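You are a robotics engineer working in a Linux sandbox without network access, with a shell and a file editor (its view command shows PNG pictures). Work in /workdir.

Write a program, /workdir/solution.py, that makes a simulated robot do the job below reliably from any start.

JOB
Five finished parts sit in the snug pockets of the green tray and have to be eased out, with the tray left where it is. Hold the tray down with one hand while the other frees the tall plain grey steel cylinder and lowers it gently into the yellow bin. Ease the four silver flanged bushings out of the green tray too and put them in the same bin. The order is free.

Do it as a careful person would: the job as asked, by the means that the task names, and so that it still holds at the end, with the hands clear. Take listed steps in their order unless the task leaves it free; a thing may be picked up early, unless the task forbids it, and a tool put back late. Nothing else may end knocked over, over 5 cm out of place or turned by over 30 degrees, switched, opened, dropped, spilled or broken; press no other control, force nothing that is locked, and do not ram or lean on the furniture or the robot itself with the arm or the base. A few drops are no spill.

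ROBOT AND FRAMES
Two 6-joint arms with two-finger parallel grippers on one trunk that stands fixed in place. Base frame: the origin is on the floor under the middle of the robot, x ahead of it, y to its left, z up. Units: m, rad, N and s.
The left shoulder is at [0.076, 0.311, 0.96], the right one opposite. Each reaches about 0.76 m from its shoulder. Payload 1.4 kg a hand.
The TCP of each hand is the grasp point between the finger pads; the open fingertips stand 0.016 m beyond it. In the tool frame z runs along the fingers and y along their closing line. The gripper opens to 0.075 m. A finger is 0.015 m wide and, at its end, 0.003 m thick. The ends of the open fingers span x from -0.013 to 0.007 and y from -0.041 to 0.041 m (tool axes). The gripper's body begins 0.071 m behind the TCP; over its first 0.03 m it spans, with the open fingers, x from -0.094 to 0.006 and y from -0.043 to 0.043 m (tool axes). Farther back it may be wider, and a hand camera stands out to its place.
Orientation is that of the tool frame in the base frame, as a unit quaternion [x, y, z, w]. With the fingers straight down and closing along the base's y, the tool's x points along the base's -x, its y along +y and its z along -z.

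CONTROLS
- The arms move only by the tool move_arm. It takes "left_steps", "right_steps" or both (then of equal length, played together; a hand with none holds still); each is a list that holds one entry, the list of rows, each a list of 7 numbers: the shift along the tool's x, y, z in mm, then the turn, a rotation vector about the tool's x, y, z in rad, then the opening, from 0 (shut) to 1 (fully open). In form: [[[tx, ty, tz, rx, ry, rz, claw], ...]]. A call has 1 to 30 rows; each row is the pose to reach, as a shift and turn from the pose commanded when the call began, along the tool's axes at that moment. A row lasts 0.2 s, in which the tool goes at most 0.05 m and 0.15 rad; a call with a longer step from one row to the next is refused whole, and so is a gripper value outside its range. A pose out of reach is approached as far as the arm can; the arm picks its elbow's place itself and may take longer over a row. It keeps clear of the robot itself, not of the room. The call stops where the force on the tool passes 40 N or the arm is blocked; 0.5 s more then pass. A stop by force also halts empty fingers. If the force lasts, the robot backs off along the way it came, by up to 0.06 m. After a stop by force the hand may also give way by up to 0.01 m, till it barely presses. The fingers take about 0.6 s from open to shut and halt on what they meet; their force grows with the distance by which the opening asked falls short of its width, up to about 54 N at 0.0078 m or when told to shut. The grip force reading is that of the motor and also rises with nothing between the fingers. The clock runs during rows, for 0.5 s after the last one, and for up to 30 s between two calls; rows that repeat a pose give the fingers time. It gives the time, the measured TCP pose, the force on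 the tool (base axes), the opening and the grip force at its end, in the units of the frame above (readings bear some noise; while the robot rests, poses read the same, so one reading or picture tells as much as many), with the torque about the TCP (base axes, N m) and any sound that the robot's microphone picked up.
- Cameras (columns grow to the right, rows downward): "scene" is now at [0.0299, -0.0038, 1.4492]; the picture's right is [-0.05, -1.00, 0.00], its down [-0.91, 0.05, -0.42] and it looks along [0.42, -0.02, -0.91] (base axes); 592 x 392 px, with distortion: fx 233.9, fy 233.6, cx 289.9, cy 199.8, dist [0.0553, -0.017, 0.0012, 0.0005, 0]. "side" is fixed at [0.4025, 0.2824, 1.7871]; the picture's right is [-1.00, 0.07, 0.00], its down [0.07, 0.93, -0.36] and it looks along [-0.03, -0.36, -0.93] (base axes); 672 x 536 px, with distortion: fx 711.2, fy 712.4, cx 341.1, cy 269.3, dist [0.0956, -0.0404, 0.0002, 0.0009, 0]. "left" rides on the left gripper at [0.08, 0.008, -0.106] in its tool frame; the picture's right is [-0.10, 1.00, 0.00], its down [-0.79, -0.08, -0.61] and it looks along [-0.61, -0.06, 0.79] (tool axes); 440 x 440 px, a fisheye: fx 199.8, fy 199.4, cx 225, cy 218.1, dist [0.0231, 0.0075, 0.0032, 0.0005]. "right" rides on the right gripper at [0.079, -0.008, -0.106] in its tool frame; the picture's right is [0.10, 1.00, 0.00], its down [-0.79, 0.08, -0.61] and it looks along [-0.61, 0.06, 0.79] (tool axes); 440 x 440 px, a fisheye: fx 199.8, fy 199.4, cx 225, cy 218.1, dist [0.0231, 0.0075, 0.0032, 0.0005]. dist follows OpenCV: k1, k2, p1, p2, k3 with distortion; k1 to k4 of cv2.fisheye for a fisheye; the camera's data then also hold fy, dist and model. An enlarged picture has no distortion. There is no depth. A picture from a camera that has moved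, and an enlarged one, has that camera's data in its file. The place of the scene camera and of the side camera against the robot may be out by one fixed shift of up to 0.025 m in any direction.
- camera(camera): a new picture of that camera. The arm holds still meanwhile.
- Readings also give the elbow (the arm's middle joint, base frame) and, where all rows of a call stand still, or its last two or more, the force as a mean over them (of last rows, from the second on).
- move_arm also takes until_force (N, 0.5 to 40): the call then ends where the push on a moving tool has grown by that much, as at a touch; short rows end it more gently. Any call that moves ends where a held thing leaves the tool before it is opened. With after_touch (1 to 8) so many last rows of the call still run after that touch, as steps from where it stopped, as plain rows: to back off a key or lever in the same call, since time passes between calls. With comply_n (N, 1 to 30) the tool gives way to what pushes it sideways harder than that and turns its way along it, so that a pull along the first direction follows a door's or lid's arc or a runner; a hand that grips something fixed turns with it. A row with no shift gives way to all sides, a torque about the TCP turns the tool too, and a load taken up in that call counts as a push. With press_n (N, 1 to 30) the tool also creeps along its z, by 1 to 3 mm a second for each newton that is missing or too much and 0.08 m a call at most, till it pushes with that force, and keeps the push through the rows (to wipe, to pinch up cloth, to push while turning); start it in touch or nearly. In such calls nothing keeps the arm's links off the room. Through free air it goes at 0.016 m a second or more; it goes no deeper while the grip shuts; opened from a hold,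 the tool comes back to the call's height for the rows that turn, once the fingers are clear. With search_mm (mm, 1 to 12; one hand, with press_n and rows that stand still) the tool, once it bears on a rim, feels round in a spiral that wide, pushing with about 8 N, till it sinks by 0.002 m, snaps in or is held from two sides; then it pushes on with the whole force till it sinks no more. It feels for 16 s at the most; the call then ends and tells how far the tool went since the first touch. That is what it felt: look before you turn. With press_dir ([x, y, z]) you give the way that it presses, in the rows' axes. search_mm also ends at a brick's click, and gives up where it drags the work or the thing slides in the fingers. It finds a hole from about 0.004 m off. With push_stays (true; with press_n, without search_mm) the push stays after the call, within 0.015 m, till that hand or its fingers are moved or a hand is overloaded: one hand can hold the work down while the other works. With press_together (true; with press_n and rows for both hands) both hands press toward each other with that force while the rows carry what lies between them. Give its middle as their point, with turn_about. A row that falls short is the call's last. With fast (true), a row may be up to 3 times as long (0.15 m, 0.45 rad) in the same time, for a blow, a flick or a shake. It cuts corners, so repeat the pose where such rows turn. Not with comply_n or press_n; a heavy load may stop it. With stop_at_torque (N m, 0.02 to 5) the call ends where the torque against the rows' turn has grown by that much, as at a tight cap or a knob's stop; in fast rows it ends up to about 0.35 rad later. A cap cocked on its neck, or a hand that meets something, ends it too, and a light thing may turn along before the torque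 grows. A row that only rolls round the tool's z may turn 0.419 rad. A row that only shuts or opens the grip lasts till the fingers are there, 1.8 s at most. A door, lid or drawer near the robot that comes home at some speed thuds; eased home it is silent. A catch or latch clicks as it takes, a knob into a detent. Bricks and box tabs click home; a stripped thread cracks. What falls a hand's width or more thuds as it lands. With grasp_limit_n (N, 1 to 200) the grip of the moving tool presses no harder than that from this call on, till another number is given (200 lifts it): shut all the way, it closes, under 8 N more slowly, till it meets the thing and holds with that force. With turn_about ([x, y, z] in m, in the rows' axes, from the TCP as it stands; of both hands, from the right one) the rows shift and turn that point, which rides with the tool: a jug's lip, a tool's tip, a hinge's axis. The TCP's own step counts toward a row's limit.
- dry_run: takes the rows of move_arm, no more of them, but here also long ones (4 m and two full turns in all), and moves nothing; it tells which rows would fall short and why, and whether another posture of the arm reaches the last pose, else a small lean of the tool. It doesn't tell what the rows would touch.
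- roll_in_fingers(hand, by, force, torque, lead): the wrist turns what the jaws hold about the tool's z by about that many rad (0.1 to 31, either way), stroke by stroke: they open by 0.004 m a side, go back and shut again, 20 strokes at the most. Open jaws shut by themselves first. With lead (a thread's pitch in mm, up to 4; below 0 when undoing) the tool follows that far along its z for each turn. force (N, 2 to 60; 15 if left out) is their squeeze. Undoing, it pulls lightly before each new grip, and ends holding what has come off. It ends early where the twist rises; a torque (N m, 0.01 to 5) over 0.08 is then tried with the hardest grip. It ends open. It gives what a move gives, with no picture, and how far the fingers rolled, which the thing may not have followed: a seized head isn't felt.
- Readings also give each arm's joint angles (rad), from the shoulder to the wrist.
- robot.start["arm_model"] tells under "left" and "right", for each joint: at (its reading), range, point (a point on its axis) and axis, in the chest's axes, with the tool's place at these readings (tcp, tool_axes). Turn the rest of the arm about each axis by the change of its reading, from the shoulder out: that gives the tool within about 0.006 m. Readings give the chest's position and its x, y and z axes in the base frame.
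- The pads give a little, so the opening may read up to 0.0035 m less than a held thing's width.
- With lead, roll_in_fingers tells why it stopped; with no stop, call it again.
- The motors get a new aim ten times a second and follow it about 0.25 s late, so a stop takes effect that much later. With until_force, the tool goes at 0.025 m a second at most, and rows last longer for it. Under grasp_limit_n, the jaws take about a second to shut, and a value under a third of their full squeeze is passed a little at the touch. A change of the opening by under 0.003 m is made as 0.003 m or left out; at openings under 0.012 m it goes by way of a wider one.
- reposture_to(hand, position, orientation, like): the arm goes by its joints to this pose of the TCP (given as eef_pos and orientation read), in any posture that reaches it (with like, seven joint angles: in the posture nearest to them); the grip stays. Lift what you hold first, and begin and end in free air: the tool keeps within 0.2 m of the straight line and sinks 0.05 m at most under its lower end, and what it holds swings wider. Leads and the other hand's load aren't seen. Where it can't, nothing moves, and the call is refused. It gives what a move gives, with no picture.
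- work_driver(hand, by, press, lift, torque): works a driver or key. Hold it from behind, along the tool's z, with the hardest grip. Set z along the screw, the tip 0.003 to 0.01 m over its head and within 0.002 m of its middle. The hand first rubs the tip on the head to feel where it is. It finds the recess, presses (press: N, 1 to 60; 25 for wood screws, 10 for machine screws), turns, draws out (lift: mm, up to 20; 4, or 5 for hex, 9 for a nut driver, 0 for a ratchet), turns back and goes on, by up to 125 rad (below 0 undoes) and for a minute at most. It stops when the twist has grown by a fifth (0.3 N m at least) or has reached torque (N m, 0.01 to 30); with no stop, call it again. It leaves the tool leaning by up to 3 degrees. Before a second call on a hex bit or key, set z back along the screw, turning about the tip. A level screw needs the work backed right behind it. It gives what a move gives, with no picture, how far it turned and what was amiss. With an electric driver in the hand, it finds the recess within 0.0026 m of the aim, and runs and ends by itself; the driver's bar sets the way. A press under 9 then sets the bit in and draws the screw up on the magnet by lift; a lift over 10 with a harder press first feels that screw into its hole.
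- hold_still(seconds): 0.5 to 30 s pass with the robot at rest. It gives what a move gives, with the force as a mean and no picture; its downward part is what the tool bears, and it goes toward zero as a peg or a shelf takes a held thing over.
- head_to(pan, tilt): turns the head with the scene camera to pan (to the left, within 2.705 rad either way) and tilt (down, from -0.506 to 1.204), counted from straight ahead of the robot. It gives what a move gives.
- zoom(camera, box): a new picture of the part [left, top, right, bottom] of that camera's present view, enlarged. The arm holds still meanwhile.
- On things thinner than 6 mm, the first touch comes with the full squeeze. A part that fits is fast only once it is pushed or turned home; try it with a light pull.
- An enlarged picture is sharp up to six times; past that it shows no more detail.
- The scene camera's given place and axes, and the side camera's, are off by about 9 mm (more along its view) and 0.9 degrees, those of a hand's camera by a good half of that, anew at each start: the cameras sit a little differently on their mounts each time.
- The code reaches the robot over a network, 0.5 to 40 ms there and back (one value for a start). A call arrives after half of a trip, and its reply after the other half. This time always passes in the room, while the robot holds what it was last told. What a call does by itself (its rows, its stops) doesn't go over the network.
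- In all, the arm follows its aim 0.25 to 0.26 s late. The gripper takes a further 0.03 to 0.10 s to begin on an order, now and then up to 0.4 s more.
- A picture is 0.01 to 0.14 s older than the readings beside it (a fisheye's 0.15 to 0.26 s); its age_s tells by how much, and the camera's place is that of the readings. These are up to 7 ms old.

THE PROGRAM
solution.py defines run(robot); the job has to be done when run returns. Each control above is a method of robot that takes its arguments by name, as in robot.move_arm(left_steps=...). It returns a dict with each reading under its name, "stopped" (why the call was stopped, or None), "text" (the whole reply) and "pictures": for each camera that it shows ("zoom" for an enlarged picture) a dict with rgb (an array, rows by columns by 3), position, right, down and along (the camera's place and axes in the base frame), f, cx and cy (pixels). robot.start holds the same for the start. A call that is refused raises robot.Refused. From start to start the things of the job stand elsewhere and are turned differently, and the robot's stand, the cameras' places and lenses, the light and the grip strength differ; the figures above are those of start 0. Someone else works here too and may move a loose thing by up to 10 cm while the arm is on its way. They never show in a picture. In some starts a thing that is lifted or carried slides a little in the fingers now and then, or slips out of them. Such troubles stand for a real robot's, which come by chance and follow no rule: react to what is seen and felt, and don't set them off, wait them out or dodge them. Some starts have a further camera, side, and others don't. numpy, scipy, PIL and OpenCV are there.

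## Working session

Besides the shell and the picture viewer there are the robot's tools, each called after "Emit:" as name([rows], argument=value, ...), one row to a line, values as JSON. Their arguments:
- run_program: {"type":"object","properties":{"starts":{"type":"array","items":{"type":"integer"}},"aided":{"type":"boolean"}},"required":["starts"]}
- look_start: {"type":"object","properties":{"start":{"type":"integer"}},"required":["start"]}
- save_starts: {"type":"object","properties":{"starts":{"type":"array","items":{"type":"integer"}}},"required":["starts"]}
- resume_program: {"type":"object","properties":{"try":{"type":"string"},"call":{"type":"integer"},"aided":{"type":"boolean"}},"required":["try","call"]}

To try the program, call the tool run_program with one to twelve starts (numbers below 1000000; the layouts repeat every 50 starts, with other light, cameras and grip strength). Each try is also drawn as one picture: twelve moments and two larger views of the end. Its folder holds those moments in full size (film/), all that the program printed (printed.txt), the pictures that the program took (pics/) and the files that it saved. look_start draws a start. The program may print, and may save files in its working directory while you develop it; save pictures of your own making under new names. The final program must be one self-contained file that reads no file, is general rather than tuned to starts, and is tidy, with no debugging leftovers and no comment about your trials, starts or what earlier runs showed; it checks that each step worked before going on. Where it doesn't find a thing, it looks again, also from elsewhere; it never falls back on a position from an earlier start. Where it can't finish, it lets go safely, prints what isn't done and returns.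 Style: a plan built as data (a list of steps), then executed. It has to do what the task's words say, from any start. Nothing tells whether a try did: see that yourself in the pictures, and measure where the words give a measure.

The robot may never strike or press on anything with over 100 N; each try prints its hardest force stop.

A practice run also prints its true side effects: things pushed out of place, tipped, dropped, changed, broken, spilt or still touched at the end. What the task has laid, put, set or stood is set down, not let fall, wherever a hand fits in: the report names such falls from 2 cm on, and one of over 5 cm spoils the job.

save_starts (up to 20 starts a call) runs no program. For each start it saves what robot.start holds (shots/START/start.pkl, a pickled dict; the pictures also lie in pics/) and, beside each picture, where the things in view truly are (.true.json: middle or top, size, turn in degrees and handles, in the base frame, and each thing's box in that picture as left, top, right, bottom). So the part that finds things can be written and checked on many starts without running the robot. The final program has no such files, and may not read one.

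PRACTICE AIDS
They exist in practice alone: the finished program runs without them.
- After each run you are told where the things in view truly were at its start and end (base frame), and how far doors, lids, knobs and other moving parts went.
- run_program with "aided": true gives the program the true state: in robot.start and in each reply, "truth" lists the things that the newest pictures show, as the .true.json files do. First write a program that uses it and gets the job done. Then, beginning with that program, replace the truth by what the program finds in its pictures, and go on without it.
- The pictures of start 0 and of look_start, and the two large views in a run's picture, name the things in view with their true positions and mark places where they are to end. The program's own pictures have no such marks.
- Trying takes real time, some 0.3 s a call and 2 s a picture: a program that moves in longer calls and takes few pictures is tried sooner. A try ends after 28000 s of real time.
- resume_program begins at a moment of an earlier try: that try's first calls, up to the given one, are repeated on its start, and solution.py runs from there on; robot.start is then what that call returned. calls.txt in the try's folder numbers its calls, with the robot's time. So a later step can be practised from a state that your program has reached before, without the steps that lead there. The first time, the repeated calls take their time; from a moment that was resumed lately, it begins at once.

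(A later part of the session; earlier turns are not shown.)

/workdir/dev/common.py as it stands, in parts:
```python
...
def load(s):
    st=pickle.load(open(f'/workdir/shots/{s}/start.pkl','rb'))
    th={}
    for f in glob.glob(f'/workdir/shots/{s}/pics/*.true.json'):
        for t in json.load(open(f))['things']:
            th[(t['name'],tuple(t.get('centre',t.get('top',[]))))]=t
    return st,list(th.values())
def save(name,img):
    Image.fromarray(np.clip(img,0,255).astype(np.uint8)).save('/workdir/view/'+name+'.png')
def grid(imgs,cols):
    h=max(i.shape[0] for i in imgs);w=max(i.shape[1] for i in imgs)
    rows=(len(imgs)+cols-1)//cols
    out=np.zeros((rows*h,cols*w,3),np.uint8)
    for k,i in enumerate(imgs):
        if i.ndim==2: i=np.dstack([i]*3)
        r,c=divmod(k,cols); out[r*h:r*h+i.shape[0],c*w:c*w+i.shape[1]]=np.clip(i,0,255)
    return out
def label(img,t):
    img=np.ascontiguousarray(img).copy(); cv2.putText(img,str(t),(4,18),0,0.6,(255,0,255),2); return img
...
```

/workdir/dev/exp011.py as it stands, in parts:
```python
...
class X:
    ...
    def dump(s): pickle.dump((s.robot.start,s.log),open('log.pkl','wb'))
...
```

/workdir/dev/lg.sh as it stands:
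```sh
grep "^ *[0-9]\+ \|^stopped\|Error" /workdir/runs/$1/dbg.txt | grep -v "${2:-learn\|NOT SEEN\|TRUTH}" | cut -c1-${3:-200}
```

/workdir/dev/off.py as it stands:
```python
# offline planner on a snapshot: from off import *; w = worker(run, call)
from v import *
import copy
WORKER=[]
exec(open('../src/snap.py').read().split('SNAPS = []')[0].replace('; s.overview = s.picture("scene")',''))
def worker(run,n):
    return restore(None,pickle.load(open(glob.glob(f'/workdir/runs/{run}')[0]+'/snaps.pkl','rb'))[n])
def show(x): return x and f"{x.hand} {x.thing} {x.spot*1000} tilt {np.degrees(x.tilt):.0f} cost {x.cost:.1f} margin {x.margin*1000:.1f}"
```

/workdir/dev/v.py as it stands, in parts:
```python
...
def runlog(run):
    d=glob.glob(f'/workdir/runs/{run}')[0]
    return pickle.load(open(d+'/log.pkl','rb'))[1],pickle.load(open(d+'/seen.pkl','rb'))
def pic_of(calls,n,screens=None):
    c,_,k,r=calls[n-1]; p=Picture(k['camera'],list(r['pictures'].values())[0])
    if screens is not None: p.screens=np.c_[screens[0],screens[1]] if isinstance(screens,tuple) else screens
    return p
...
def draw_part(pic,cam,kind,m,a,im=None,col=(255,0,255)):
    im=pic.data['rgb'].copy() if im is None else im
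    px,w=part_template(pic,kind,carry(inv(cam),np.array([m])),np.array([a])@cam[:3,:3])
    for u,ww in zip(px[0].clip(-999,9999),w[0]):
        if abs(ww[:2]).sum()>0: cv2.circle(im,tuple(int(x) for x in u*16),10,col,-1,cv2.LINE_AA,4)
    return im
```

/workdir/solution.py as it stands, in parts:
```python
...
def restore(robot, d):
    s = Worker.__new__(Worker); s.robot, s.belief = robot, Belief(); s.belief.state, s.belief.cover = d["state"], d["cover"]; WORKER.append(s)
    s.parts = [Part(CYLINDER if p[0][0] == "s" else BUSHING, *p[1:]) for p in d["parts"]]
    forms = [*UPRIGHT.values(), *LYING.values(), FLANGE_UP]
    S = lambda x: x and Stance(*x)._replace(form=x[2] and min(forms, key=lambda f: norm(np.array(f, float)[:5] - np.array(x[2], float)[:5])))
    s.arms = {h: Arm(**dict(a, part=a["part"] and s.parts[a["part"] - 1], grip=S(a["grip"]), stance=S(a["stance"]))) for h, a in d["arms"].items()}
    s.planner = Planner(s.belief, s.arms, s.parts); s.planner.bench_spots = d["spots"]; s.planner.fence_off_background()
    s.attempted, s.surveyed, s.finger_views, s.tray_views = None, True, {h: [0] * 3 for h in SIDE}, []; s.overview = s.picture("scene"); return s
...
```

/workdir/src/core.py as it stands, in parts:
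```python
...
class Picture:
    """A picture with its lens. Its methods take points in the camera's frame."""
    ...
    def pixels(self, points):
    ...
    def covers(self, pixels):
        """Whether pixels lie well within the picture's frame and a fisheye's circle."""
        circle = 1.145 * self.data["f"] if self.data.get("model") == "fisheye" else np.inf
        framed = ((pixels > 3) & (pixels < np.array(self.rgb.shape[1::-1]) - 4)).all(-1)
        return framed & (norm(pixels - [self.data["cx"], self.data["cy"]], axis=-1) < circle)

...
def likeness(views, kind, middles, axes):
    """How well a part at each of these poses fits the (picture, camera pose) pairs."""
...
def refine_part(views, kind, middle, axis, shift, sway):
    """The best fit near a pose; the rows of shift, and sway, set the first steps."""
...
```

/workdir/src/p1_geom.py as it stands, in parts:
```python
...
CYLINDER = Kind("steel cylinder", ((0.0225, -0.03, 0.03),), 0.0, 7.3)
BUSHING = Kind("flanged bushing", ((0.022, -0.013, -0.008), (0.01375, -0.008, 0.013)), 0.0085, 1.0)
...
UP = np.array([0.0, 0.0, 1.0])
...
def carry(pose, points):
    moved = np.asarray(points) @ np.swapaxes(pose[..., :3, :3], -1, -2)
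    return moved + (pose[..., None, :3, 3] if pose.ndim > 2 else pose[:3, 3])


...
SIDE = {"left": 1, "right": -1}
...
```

View /workdir/view/a.png

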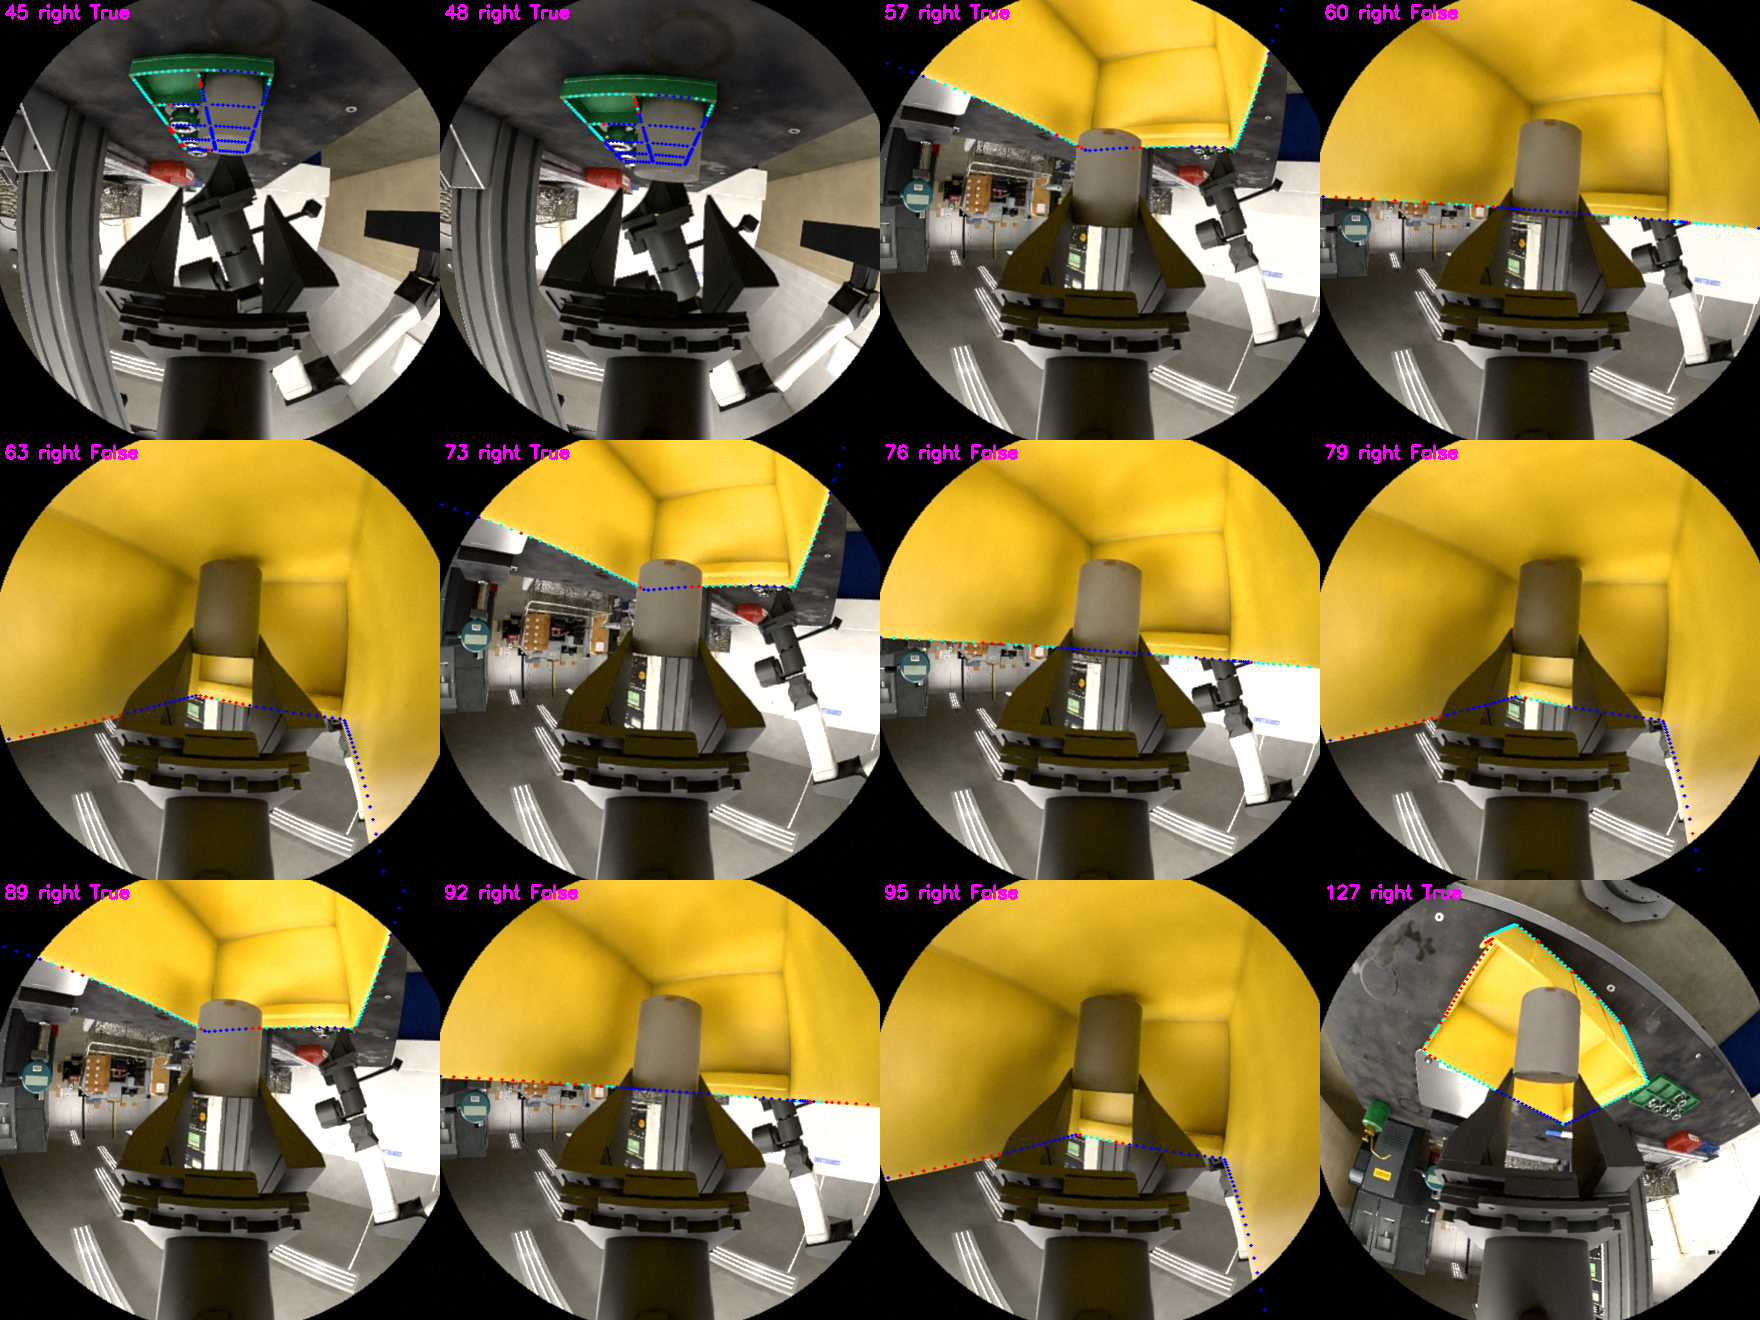

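```bash
cd /workdir/dev; echo == 316; bash lg.sh 037_start316 "learn\|refine\|NOT SEEN\|slide left\|travel left" 220 | sed 's/defl \[[^]]*\]//' | awk '/slide/{a=b;b=$0;next} /TOUCH|met some/{print a; print b} !/travel/{print}' | head -60; echo == 318;  bash lg.sh 037_start318 "learn\|refine\|NOT SEEN\|slide left\|travel left" 220 | sed 's/defl \[[^]]*\]//' | awk '/slide/{a=b;b=$0;next} /TOUCH|met some|!!/{print b} !/travel/{print}' | head -60; python v.py 037_start316 "cam=='right' and 80<call<200 and name=='bin'"
```

```text
== 316
 29 ROUTE steel cylinder tray | left tray [-75.8 -25.2   4. ] tilt 25 side 0 cost 2.4 | right tray [ 75.8 -25.2   4. ] tilt 40 side 0 cost 2.7 | right bin [ 0.  30.1  4. ] tilt 40 side 0 cost 12.1 4.0s
 53 !! t: 88.6
stopped in row 15 (right hand): the held thing left the tool; the commanded pose is now the measured one
 55 SETBACK the steel cylinder slipped out of the right hand
 79 FOUND steel cylinder tray [491.5 145.7 749.3] [ 73.8 -24.1  34.3] tilt 2 tray [515.1 219.7 714.9]
 80 ROUTE steel cylinder tray | left tray [-75.8 -25.2   4. ] tilt 25 side 0 cost 2.4 | right tray [ 73.7 -23.2   4.3] tilt 40 side -0 cost 2.9 | right bin [ 0.  30.1  4. ] tilt 40 side 0 cost 10.0 3.8s
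114   slide right z 64.8 err [1.8 0.3 2.3]  F [-10.0, -2.1, -6.8] gap 0.0437
115   slide right z 54.8 err [ 3.2  3.6 12. ]  F [7.7, 1.4, -6.9] gap 0.0437
115   TOUCH 16.0
115 SETBACK the steel cylinder does not get down to its spot
129   slide right z 68.9 err [0.4 0.9 2.5]  F [-6.3, -4.3, -6.9] gap 0.0437
130   slide right z 58.9 err [ 4.   3.2 12. ]  F [1.1, 1.3, -4.2] gap 0.0437
130   TOUCH 16.0
130 SETBACK the steel cylinder does not get down to its spot
172   slide right z 64.8 err [2.4 0.5 8. ]  F [4.8, 1.4, -5.8] gap 0.0437
173   slide right z 54.8 err [ 4.1  2.2 16.5]  F [-5.5, -2.0, -1.2] gap 0.0437
173   TOUCH 20.5
173 SETBACK the steel cylinder does not get down to its spot
182   slide right z 132.7 err [ 0.1 -0.1  0.6]  F [1.9, 2.6, -4.7] gap 0.0437
184   slide right z 80.7 err [20.3  8.1 44.3]  F [0.1, 0.6, 1.7] gap 0.0437
184 SETBACK the right hand has met something on its way down
186 SETBACK the bin has been moved
200 !! t: 429.5
stopped in row 19 (right hand): the held thing left the tool; the commanded pose is now the measured one
202 SETBACK the steel cylinder slipped out of the right hand
236 FOUND steel cylinder bench [ 370.9 -347.6  744.6] [ 370.9 -347.6   29.5] tilt 0 tray [516.  219.3 715.2]
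237 ROUTE steel cylinder bench | right bench [ 370.9 -347.7   -0.5] tilt 30 side -0 cost 0.6 | right bin [ 0.  46.4  4. ] tilt 30 side 0 cost 15.6 2.4s
263   slide right z 51.4 err [1.2 1.  2.5]  F [-1.2, 0.1, -7.2] gap 0.0444
264   slide right z 47.4 err [1.1 2.4 5.6]  F [-10.6, -5.1, -4.9] gap 0.0444
264   TOUCH 1.6
269 PUT steel cylinder right bin [ 0.  46.4  4. ] tilt 30 lean 0 cost 15.6 margin 0.0 believed [ 1.6 46.1 34. ]
270 ROUTE flanged bushing tray | left tray [-75.8 -25.2   4. ] tilt 15 side -11 cost 2.5 | right tray [25.2 25.2  4. ] tilt 55 side 0 cost 3.5 | right bin [  0. -84.   4.] tilt 55 side 0 cost 7.6 4.1s
313   slide right z 25.9 err [1.2 0.4 2.5]  F [2.1, 1.6, -1.4] gap 0.0269
314   slide right z 21.9 err [2.5 0.4 6.7]  F [-3.2, -0.9, -1.0] gap 0.0269
314   TOUCH -1.3
318 PUT flanged bushing right bin [  0. -84.   4.] tilt 55 lean 0 cost 7.6 margin 1.3 believed [  0.7 -86.1  17. ]
319 ROUTE flanged bushing tray 1.4s
319 ROUTE flanged bushing tray | left tray [-75.8 -25.2   4. ] tilt 25 side -24 cost 4.4 | right tray [-25.2 -25.2   4. ] tilt 55 side 0 cost 3.5 | right bin [  0.7 -86.1  30. ] tilt 55 side 0 cost 16.8 2.6s
359   slide right z 55.9 err [-1.5 -0.1  1.1]  F [-0.8, 0.4, -0.5] gap 0.0269
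360   slide right z 51.9 err [0.7 1.1 4.9]  F [2.0, 0.6, -0.1] gap 0.0269
360   TOUCH 0.9
364 PUT flanged bushing right bin [  0.7 -86.1  30. ] tilt 55 lean 0 cost 16.8 margin 0.3 believed [  2.5 -86.6  43. ]
365 ROUTE flanged bushing tray 1.4s
365 ROUTE flanged bushing tray 1.4s
365 SETBACK no hand can take a part on toward the bin
367 ROUTE flanged bushing tray 1.5s
367 ROUTE flanged bushing tray 1.4s
367 SETBACK no hand can take a part on toward the bin
369 ROUTE flanged bushing tray 1.5s
369 ROUTE flanged bushing tray 1.4s
369 SETBACK no hand can take a part on toward the bin
395 ROUTE flanged bushing tray 1.4s
395 ROUTE flanged bushing tray 1.4s
395 SETBACK no hand can take a part on toward the bin
396 ROUTE flanged bushing tray 1.5s
396 ROUTE flanged bushing tray 1.4s
396 SETBACK no hand can take a part on toward the bin
397 ROUTE flanged bushing tray 1.3s
397 ROUTE flanged bushing tray 1.5s
397 SETBACK no hand can take a part on toward the bin
== 318
 28 ROUTE steel cylinder tray | left tray [75.8 25.2  4. ] tilt 25 side 0 cost 2.3 | right tray [-75.8  25.2   4. ] tilt 30 side 0 cost 1.3 | right bin [ 0.  46.4  4. ] tilt 30 side 0 cost 3.6 6.9s
 66   slide right z 43.4 err [1.6 0.1 7.2]  F [-4.8, -1.9, -2.9] gap 0.0445
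 66   TOUCH -0.8
 71 PUT steel cylinder right bin [ 0.  30.1  4. ] tilt 30 lean 0 cost 4.4 margin 6.5 believed [-0.1 30.7 34. ]
 72 ROUTE flanged bushing tray | left tray [75.8 25.2  4. ] tilt 25 side 0 cost 0.8 | right tray [-25.2 -25.2   4. ] tilt 55 side 0 cost 3.3 | right bin [ 20.5 -67.7   4. ] tilt 55 side 10 cost 4.4 10.9s
 92   slide right z 117.1 err [-1.6 -0.8 -1. ]  F [-2.7, 0.6, -1.7] gap 0.027
 94 !! t: 186.0
stopped in row 9 (right hand): the held thing left the tool; the commanded pose is now the measured one
 96 SETBACK the flanged bushing slipped out of the right hand
165 SETBACK the flanged bushing is not to be seen
225 SETBACK the flanged bushing is not to be seen
243 ROUTE flanged bushing tray | left tray [75.8 25.2  4. ] tilt 25 side -24 cost 4.1 | right tray [25.2 25.2  4. ] tilt 48 side 0 cost 3.2 | right bin [ 20.5 -67.7   4. ] tilt 48 side 10 cost 1.9 8.3s
276   slide right z 40.0 err [ 8.7  5.3 16.9]  F [-4.9, 0.3, 3.2] gap 0.027
276   TOUCH 20.9
276 SETBACK the flanged bushing does not get down to its spot
289   slide right z 44.9 err [ 0.9  1.9 12.1]  F [-0.5, -0.5, 4.3] gap 0.0271
289   TOUCH 26.1
289 SETBACK the flanged bushing does not get down to its spot
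306   slide right z 30.2 err [1.4 1.2 8.1]  F [-4.6, -1.8, 2.7] gap 0.0271
306   TOUCH 0.1
310 PUT flanged bushing right bin [  0. -84.   4.] tilt 48 lean 18 cost 2.9 margin 6.0 believed [ -1.1 -85.5  17. ]
311 ROUTE flanged bushing tray | right tray [-75.8  25.2   4. ] tilt 25 side 19 cost 2.5 | left tray [ 25.2 -25.2   4. ] tilt 40 side 0 cost 2.7 | left bin [-41.  -51.4   4. ] tilt 40 side 20 cost 4.2 7.1s
343   slide right z 79.6 err [ 0.1 -1.4 -5.6]  F [7.9, 5.0, -0.7] gap 0.0
358   TOUCH 2.1
362 PUT flanged bushing left bin [-41.  -51.4   4. ] tilt 40 lean 21 cost 4.2 margin 4.5 believed [-40.7 -50.   17. ]
363 ROUTE flanged bushing tray | right tray [-75.8  25.2   4. ] tilt 25 side 19 cost 2.3 | left tray [ 75.8 -25.2   4. ] tilt 48 side 0 cost 2.4 | left bin [  0.  -18.8   4. ] tilt 48 side 0 cost 3.5 3.8s
389   slide right z 79.6 err [-0.7 -1.5 -5.2]  F [6.5, 5.8, -1.8] gap 0.0
405   TOUCH -0.5
409 PUT flanged bushing left bin [  0.  -18.8   4. ] tilt 48 lean 7 cost 3.5 margin 3.5 believed [ -2.  -19.4  17. ]
473 SETBACK the flanged bushing is not to be seen
533 SETBACK the flanged bushing is not to be seen
593 SETBACK the flanged bushing is not to be seen
670 SETBACK the flanged bushing is not to be seen
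730 SETBACK the flanged bushing is not to be seen
790 SETBACK the flanged bushing is not to be seen
829 FOUND flanged bushing bin [ 468.7 -140.   726.3] [ 29.4 -67.1  10.9] tilt 1 tray [523.1 165.9 715.4]
```

View /workdir/view/a.png

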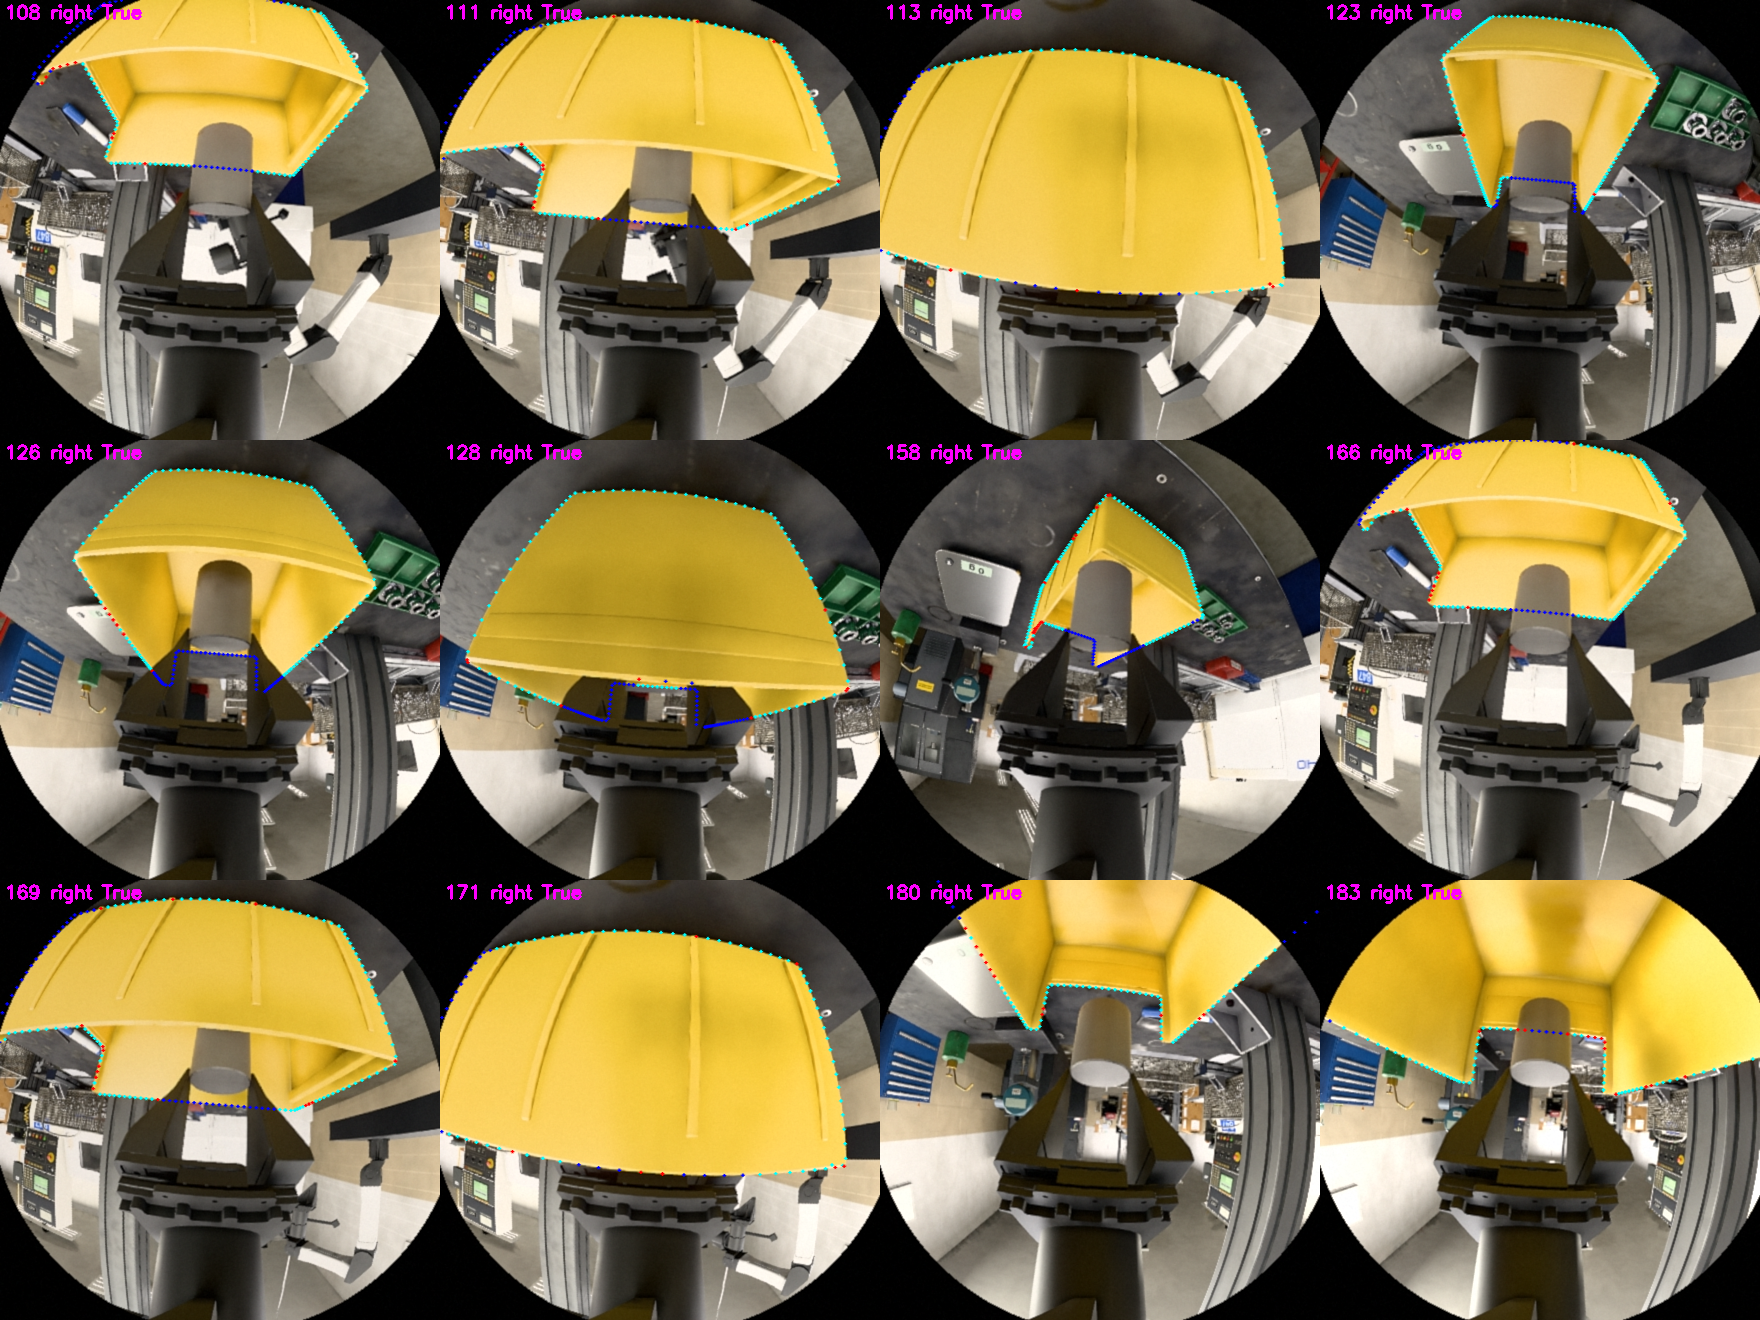

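```bash
cd /workdir/dev; cat > held.py <<'EOF'
# collects the first picture over the set-down spot and the touch that followed
from off import *
data=[]
for d in sorted(glob.glob('/workdir/runs/03[3467]_*')):
    run=d.split('/')[-1]; calls,seen=runlog(run); snaps=pickle.load(open(d+'/snaps.pkl','rb'))
    for l in open(d+'/dbg.txt'):
        w=l.split()
        if len(w)>2 and w[1]=='TOUCH':
            n=int(w[0]); s=restore(None,snaps[n-1]); h=[h for h in SIDE if s.arms[h].part][0]; a=s.arms[h]
            es=[e for e in seen if e['call']<n and calls[e['call']-1][2]['camera']==h and not snaps[e['call']-1]['arms'][h]['stance']]
            e=es[-1]; c=calls[e['call']-1]
            data.append(dict(run=run,call=e['call'],hand=h,pic=list(c[3]['pictures'].values())[0],kind=a.part.kind.name,middle=a.part.middle,axis=a.part.axis,mount=a.mount,pose=a.stance.pose,touch=float(w[2]),gap=a.gap,lying=a.stance.form.lying,tilt=a.stance.tilt))
pickle.dump(data,open('/tmp/held.pkl','wb')); print(len(data), np.percentile([x['touch'] for x in data],[0,5,25,50,75,90,95,100]))
for x in data:
    if x['touch']>5: print(x['run'],x['call'],x['kind'],x['touch'],x['gap'],round(np.degrees(x['tilt'])))
EOF
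python held.py; cat > held2.py <<'EOF'
from off import *
data=pickle.load(open('/tmp/held.pkl','rb')); ims=[]; R=[]
for x in data:
    p=Picture(x['hand'],x['pic']); k=CYLINDER if x['kind'][0]=='s' else BUSHING; t=time.process_time()
    h=refine_part([(p,x['mount'])],k,x['middle'],x['axis'],np.diag([.009,.001,.009]),.12)
    s0=likeness([(p,x['mount'])],k,np.array([x['middle']]),np.array([x['axis']]))[0]
    d=(h.middle-x['middle'])*1000; w=x['pose'][:3,:3]@d; ang=np.degrees(np.cross(x['axis'],h.axis)); R.append([k is CYLINDER,h.score,*d,*ang,-w[2]-x['touch']])
    if norm(d)>7 or x['touch']>5 or h.score<.35:
        print(x['run'],x['call'],x['kind'][0],'touch',x['touch'],'seen %.1f'%-w[2],'tool',d,'ang',ang,'score %.2f from %.2f'%(h.score,s0),'tilt %.0f'%np.degrees(x['tilt']))
        im=draw_part(p,x['mount'],k,h.middle,h.axis,draw_part(p,x['mount'],k,x['middle'],x['axis'],col=(0,255,255)))
        ims.append(label(cv2.resize(im[90:260,140:310],None,fx=1.6,fy=1.6),x['run'][-3:]+' '+str(x['call'])))
R=np.array(R); np.set_printoptions(precision=2)
for c in (0,1): print(np.percentile(R[R[:,0]==c],[2,16,50,84,98],axis=0))
print(time.process_time()-t); save('a',grid(ims[:24],6))
EOF
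python held2.py
```

```text
194 [-8.3 -3.  -1.3  0.2  1.8  3.9 11.7 26.5]
034_start245 288 flanged bushing 7.6 0.0268 40
036_start309 198 flanged bushing 7.6 0.0267 48
037_start313 57 steel cylinder 12.2 0.0441 55
037_start313 73 steel cylinder 12.0 0.0441 55
037_start313 89 steel cylinder 15.4 0.0441 55
037_start313 135 steel cylinder 26.5 0.0438 55
037_start313 148 steel cylinder 26.5 0.0438 55
037_start314 64 steel cylinder 6.9 0.044 48
037_start314 291 flanged bushing 5.6 0.0268 20
037_start316 108 steel cylinder 16.0 0.0437 40
037_start316 123 steel cylinder 16.0 0.0437 40
037_start316 166 steel cylinder 20.5 0.0437 40
037_start318 269 flanged bushing 20.9 0.027 48
037_start318 283 flanged bushing 26.1 0.0271 48
037_start319 214 flanged bushing 11.5 0.0268 55
037_start320 197 flanged bushing 5.6 0.0269 40
034_start236 103 f touch -1.7 seen 5.9 tool [-3.7  1.2  6.7] ang [-1.1 -1.3  0.4] score 0.53 from 0.44 tilt 20
034_start240 139 f touch 1.8 seen -24.2 tool [-31.9   2.2   3.3] ang [ 0.6  6.1 -0.7] score 0.37 from 0.18 tilt 48
034_start241 174 f touch 0.5 seen 0.4 tool [-0.9 -0.2  1.9] ang [-0.3  6.5  0.3] score 0.31 from 0.18 tilt 48
034_start245 104 s touch 3.8 seen 1.4 tool [-9.5 -1.8 -2. ] ang [  7.3 -20.3   2.6] score 0.53 from 0.30 tilt -20
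034_start245 288 f touch 7.6 seen 1.4 tool [ 0.2 -1.2  1.1] ang [-0.4 -1.1  0.4] score 0.54 from 0.40 tilt 40
034_start246 233 f touch -2.3 seen -26.0 tool [-19.1  -1.7 -18.1] ang [ 0.2 -1.8 -0.3] score 0.37 from 0.16 tilt 55
034_start248 199 f touch -2.8 seen 3.7 tool [-4.5 -0.6 10.5] ang [ 0.2  7.2 -0.2] score 0.42 from 0.17 tilt 55
036_start249 57 s touch 0.0 seen 3.2 tool [-2.8 -1.4  6.4] ang [-1.2  7.6  1. ] score 0.66 from 0.46 tilt 40
036_start249 88 f touch -3.6 seen -3.1 tool [-1.9  0.6 -2.9] ang [-1.4  6.3  2.1] score 0.29 from 0.19 tilt 55
036_start249 251 f touch 3.7 seen 6.0 tool [-2.1 -0.4  7.2] ang [-2.9  3.8  1.1] score 0.52 from 0.40 tilt 20
036_start300 157 f touch -2.2 seen 4.8 tool [-8.  -0.5 10.4] ang [ 0.5  1.  -0.5] score 0.36 from 0.24 tilt 48
036_start301 138 f touch -1.6 seen -0.3 tool [-1.4 -0.   1.5] ang [ 0.4 -1.9 -0.4] score 0.33 from 0.29 tilt 48
036_start303 130 f touch 0.6 seen 6.3 tool [-5.4 -0.3  8.7] ang [ 1.8  3.5 -1. ] score 0.49 from 0.44 tilt 30
036_start305 196 f touch -8.3 seen -0.1 tool [-4.2  1.3  5.8] ang [-1.4  2.7  1.6] score 0.37 from 0.23 tilt 48
036_start306 365 f touch 2.2 seen 5.3 tool [-4.5  0.   6.5] ang [-3.6 -0.3  1.3] score 0.55 from 0.40 tilt 20
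036_start308 131 f touch -1.2 seen -32.2 tool [-28.5   0.1 -16.4] ang [-3.6 -5.   4. ] score 0.36 from 0.28 tilt 48
036_start308 168 f touch -2.4 seen -33.5 tool [-28.4   0.  -19.3] ang [ -7.6 -27.6   8.5] score 0.32 from 0.18 tilt 48
036_start309 95 f touch 0.6 seen 6.6 tool [-4.1 -0.8 10. ] ang [ 2.3  4.8 -2.6] score 0.39 from 0.28 tilt 48
036_start309 198 f touch 7.6 seen 4.2 tool [ 1.6 -1.4  5. ] ang [ 0.1  0.6 -0.2] score 0.45 from 0.12 tilt 48
036_start310 322 f touch -1.7 seen -24.7 tool [-20.9  -0.6 -14.2] ang [-0.1  4.7  0.1] score 0.37 from 0.25 tilt 48
037_start311 157 f touch -1.9 seen -21.8 tool [-20.7   0.1  -9.2] ang [ 1.5 -2.4 -1.6] score 0.36 from 0.21 tilt 48
037_start311 202 f touch -0.1 seen 12.6 tool [-10.5  -1.2  17.3] ang [ 3.1  6.1 -1.8] score 0.38 from 0.22 tilt 30
037_start311 231 f touch 2.4 seen -0.4 tool [ 0.4 -1.1 -1. ] ang [-1.1 -1.   0.9] score 0.34 from 0.26 tilt 40
037_start313 57 s touch 12.2 seen 3.1 tool [ 3.6 -0.8  0.3] ang [ 0.6 -5.4 -0.8] score 0.66 from 0.23 tilt 55
037_start313 73 s touch 12.0 seen 9.7 tool [ 8.5 -0.8  4.7] ang [ 0.2 -2.3 -0.2] score 0.61 from 0.05 tilt 55
037_start313 89 s touch 15.4 seen 10.0 tool [ 8.9 -0.8  4.8] ang [ 0.7 -1.7 -0.9] score 0.57 from 0.06 tilt 55
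037_start313 135 s touch 26.5 seen 27.4 tool [19.2 -1.2 20.3] ang [ 0.  -7.1  0. ] score 0.63 from 0.12 tilt 55
037_start313 148 s touch 26.5 seen 25.6 tool [21.6 -0.8 13.6] ang [ 1.8  3.8 -2.6] score 0.61 from 0.06 tilt 55
037_start313 482 f touch -0.3 seen 2.2 tool [-6.7 -3.8  8.8] ang [ 2.2 -2.2 -3.2] score 0.36 from 0.24 tilt 55
037_start314 64 s touch 6.9 seen 8.5 tool [ 3.7 -0.4  8.5] ang [ 0.4  0.9 -0.4] score 0.63 from 0.19 tilt 48
037_start314 208 f touch 2.1 seen -29.2 tool [-18.4  -0.9 -23.5] ang [ 4.6 -7.5 -5.2] score 0.42 from 0.32 tilt 48
037_start314 291 f touch 5.6 seen 14.9 tool [-2.9  0.8 15.7] ang [-2.  -8.2  0.7] score 0.72 from 0.16 tilt 20
037_start315 168 f touch -4.0 seen -24.8 tool [-17.   -0.6 -18.9] ang [ 1.8  5.2 -2. ] score 0.37 from 0.25 tilt 48
037_start316 108 s touch 16.0 seen 13.9 tool [10.1 -1.1  9.6] ang [ 0.2  4.2 -0.1] score 0.72 from 0.22 tilt 40
037_start316 123 s touch 16.0 seen 17.2 tool [11.3 -1.3 13.3] ang [ 0.4  1.5 -0.3] score 0.71 from 0.19 tilt 40
037_start316 166 s touch 20.5 seen 19.8 tool [ 8.6 -1.4 18.6] ang [  0.3 -10.4  -0.2] score 0.67 from 0.24 tilt 40
037_start316 350 f touch 0.9 seen -25.7 tool [-20.4  -0.1 -15.6] ang [-2.  -1.3  2.8] score 0.36 from 0.24 tilt 55
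037_start318 269 f touch 20.9 seen -0.1 tool [ 0.1 -1.1 -0.5] ang [-0.6 -0.6  0.7] score 0.45 from 0.34 tilt 48
037_start318 283 f touch 26.1 seen -0.8 tool [ 0.4 -1.4 -1.5] ang [-0.  -2.6  0.1] score 0.43 from 0.34 tilt 48
037_start318 395 f touch -0.5 seen -27.6 tool [-24.6  -0.3 -13. ] ang [ 0.1 -8.1 -0. ] score 0.40 from 0.23 tilt 48
037_start319 176 f touch 3.4 seen -24.0 tool [-26.2  -0.8  -5.4] ang [-1.3  7.1  1.5] score 0.37 from 0.15 tilt 48
037_start319 214 f touch 11.5 seen 9.9 tool [ 6.5 -1.3  8.6] ang [-0.  5.  0.] score 0.35 from -0.10 tilt 55
037_start320 197 f touch 5.6 seen 1.8 tool [-3.3  1.3  6.7] ang [ 0.6 -3.1 -0.5] score 0.44 from 0.28 tilt 40
037_start360 190 f touch 1.1 seen 3.7 tool [-5.1 -0.5  5.8] ang [ 2.  -0.5 -0.7] score 0.67 from 0.57 tilt 20
037_start360 269 f touch 3.9 seen -1.7 tool [-0.2 -1.3 -2. ] ang [ 0.2 -2.  -0.2] score 0.34 from 0.18 tilt 48
037_start360 317 f touch 1.2 seen -23.9 tool [-22.9  -0.2  -9.7] ang [-0.2  7.2  0.3] score 0.35 from 0.31 tilt 48
[[  0.     0.33 -26.22  -2.   -18.12  -3.45  -8.23  -1.96 -27.42]
 [  0.     0.37  -3.67  -1.13  -1.71  -1.35  -3.39  -0.73  -2.83]
 [  0.     0.49  -1.14  -0.31   1.18  -0.11  -1.17   0.08   0.54]
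 [  0.     0.61   0.23   0.55   5.05   1.08   3.82   0.85   3.11]
 [  0.     0.72   2.4    1.59  10.41   3.37   7.23   2.07   7.65]]
[[  1.     0.45  -5.75  -1.5   -1.73  -1.32 -11.94  -1.31  -5.99]
 [  1.     0.6   -2.35  -1.1    0.35  -0.58  -3.14  -0.35  -1.1 ]
 [  1.     0.67  -1.17  -0.14   2.68   0.16  -0.4   -0.06   0.87]
 [  1.     0.72   5.06   0.36   6.57   0.62   2.     0.03   2.62]
 [  1.     0.74  19.61   1.33  18.91   2.67   6.8    2.28   3.76]]
0.1620645439999997
```

View /workdir/view/a.png

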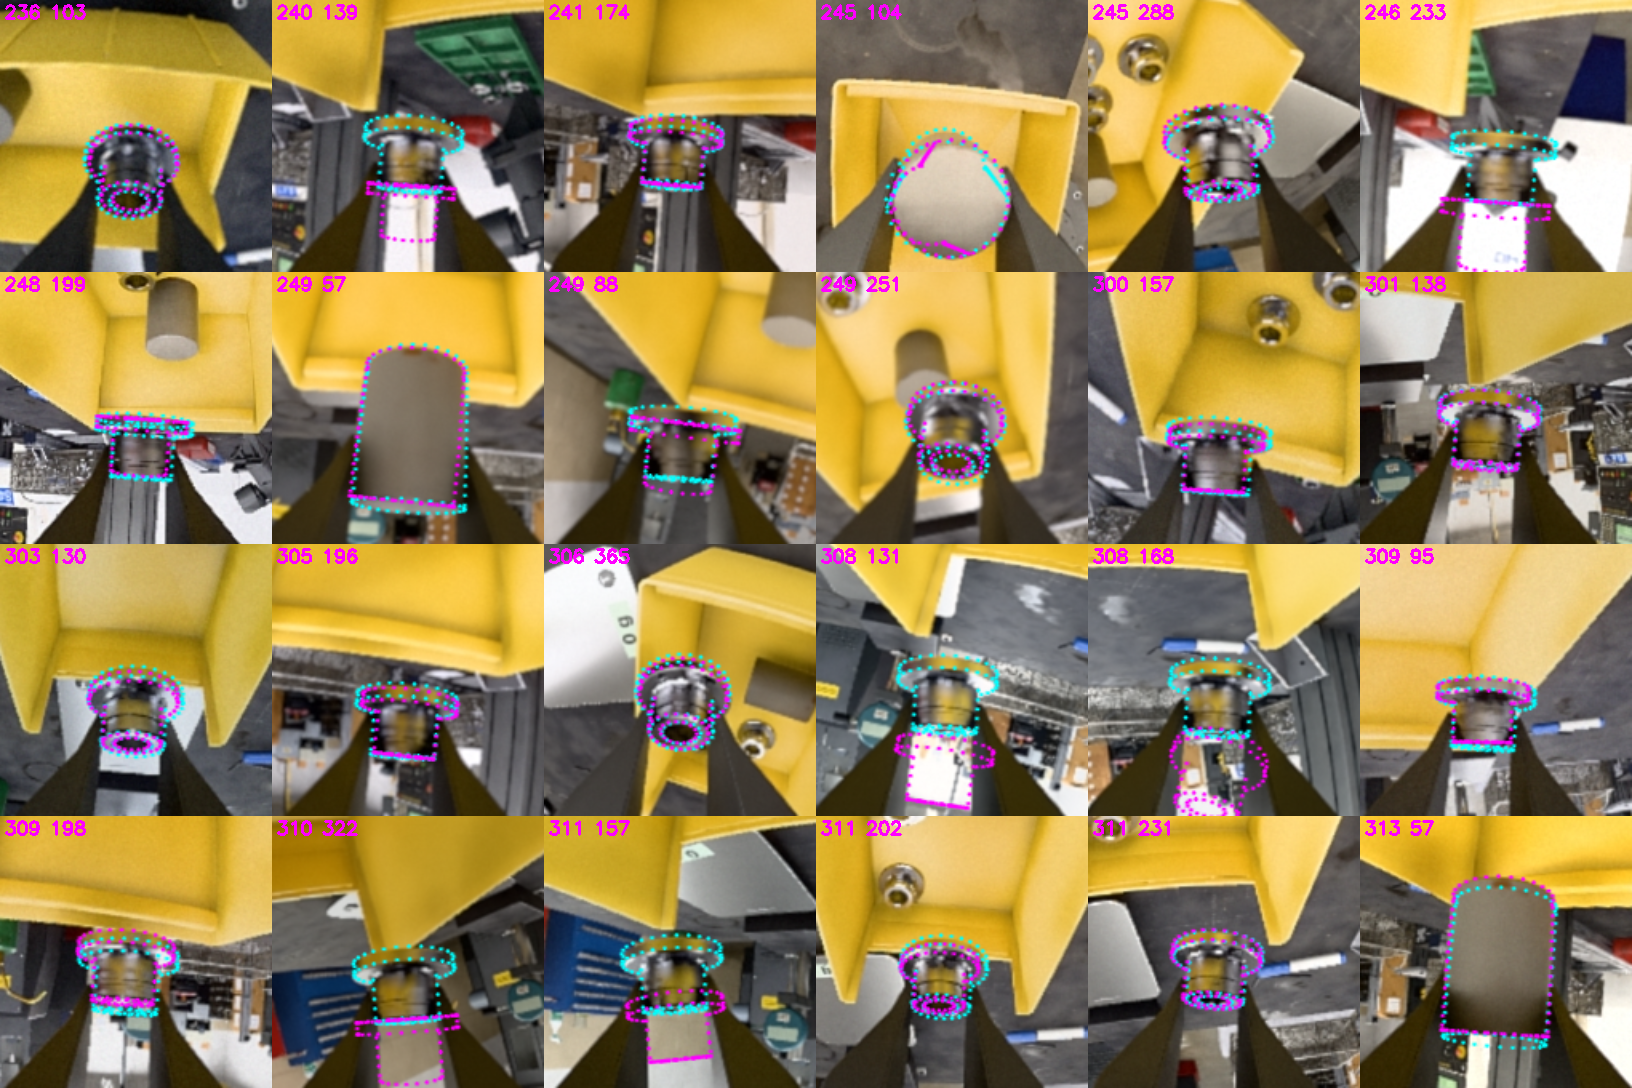

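```bash
cd /workdir/dev; cat loc5.py | head -40; awk '$1>96 && $1<166' /workdir/runs/037_start318/dbg.txt | grep refine | sort -k1,1n -k3,3n -k4,4r | awk '{k=$1" "$3; if(k!=p) print; p=k}' | cut -c1-120; cat > t16.py <<'EOF'
from off import *
run=sys.argv[1]; calls,seen=runlog(run); L=pickle.load(open(f'/workdir/runs/{run}/loc.pkl','rb')); ims=[]; done=set()
for e in L:
    for n,cam,scr in e['views']:
        if n in done or not eval(sys.argv[2]): continue
        done.add(n); p=pic_of(calls,n,scr); m=carry(e['bin'],eval(sys.argv[3]))
        if not p.covers(p.pixels(carry(inv(cam),m))): continue
        h=refine_part([(p,cam)],BUSHING,m,UP,.004*np.eye(3),.2)
        ims.append(label(cv2.resize(draw_part(p,cam,BUSHING,h.middle,h.axis),(400,400)),f'{n} {p.camera} {h.score:.2f}'))
save('a',grid(ims[:12],4))
EOF
python t16.py 037_start318 "n<166 or n>790" "[-.003,-.086,.02]"
```

```text
from loc import *
cv2.setNumThreads(1)
dice=np.random.default_rng(0)
for run in sys.argv[1:]:
    for c in cases(run):
        if len(c['views'])<2: continue
        p,cam=c['views'][-1]; px=p.pixels(carry(inv(cam),c['true']))/p.rgb.shape[1::-1]
        on=(abs(px-.5)<.22).all()
        ray=cam[:3,:3]@[(p.rgb.shape[1]/2-p.data['cx'])/p.data['f'],(p.rgb.shape[0]/2-p.data['cy'])/p.data['f'],1]
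        spot=c['true']+dice.normal(0,.008,3) if on else cam[:3,3]+ray*(.74-cam[2,3])/ray[2]
        t0=time.process_time(); h=agreed_hunch(c['views'],c['kind'],spot)
        print(run,c['n'],c['views'][-1][0].camera,c['kind'].name[0],'ON ' if on else 'off',c['tilt'],'%.0f'%np.degrees(np.arccos(h.axis[2])),'%.2f'%h.score,(h.middle-c['true'])*1000,' '.join('%.2f'%likeness([v],c['kind'],h.middle[None],h.axis[None])[0] for v in c['views']),'%.0fs'%(time.process_time()-t0),flush=True)
105    refine 1 0.23 [443.7 -65.3 736.7] [ 56. -10. -83.]
117    refine 1 0.22 [ 470.6 -136.4  728.7] [-13.   1.  99.]
127    refine 1 0.37 [ 468.2 -137.2  731.4] [-11.  -3.  99.]
137    refine 1 0.51 [ 505.8 -240.2  733.4] [ 38. -21. -90.]
147    refine 1 0.53 [ 511.9 -236.5  729.5] [ 60.   3. -80.]
147    refine 3 0.45 [ 480.  -241.7  764. ] [   1.   -3. -100.]
148    refine 1 0.25 [ 363.5 -231.4  742.1] [ 33. -56. -76.]
149    refine 1 0.47 [ 506.  -252.3  740.5] [-19.  21.  96.]
159    refine 1 0.60 [ 500.7 -251.4  735.6] [ 18. -15. -97.]
159    refine 3 0.45 [ 480.4 -239.4  764.3] [   1.   -2. -100.]
160    refine 1 0.21 [444.8 -61.1 739.8] [32. 50. 81.]
161    refine 1 0.29 [ 673.4 -147.8  739.5] [ 33. -47. -82.]
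162    refine 1 0.28 [ 223.6 -305.4  735. ] [ 94.  22. -27.]
163    refine 1 0.29 [352.4  -1.6 739.3] [93.  2. 36.]
164    refine 1 0.27 [ 644.5 -319.2  738.7] [ 18. -52. -83.]
165    refine 1 0.33 [708.5 131.2 735.1] [  7. -14. -99.]
```

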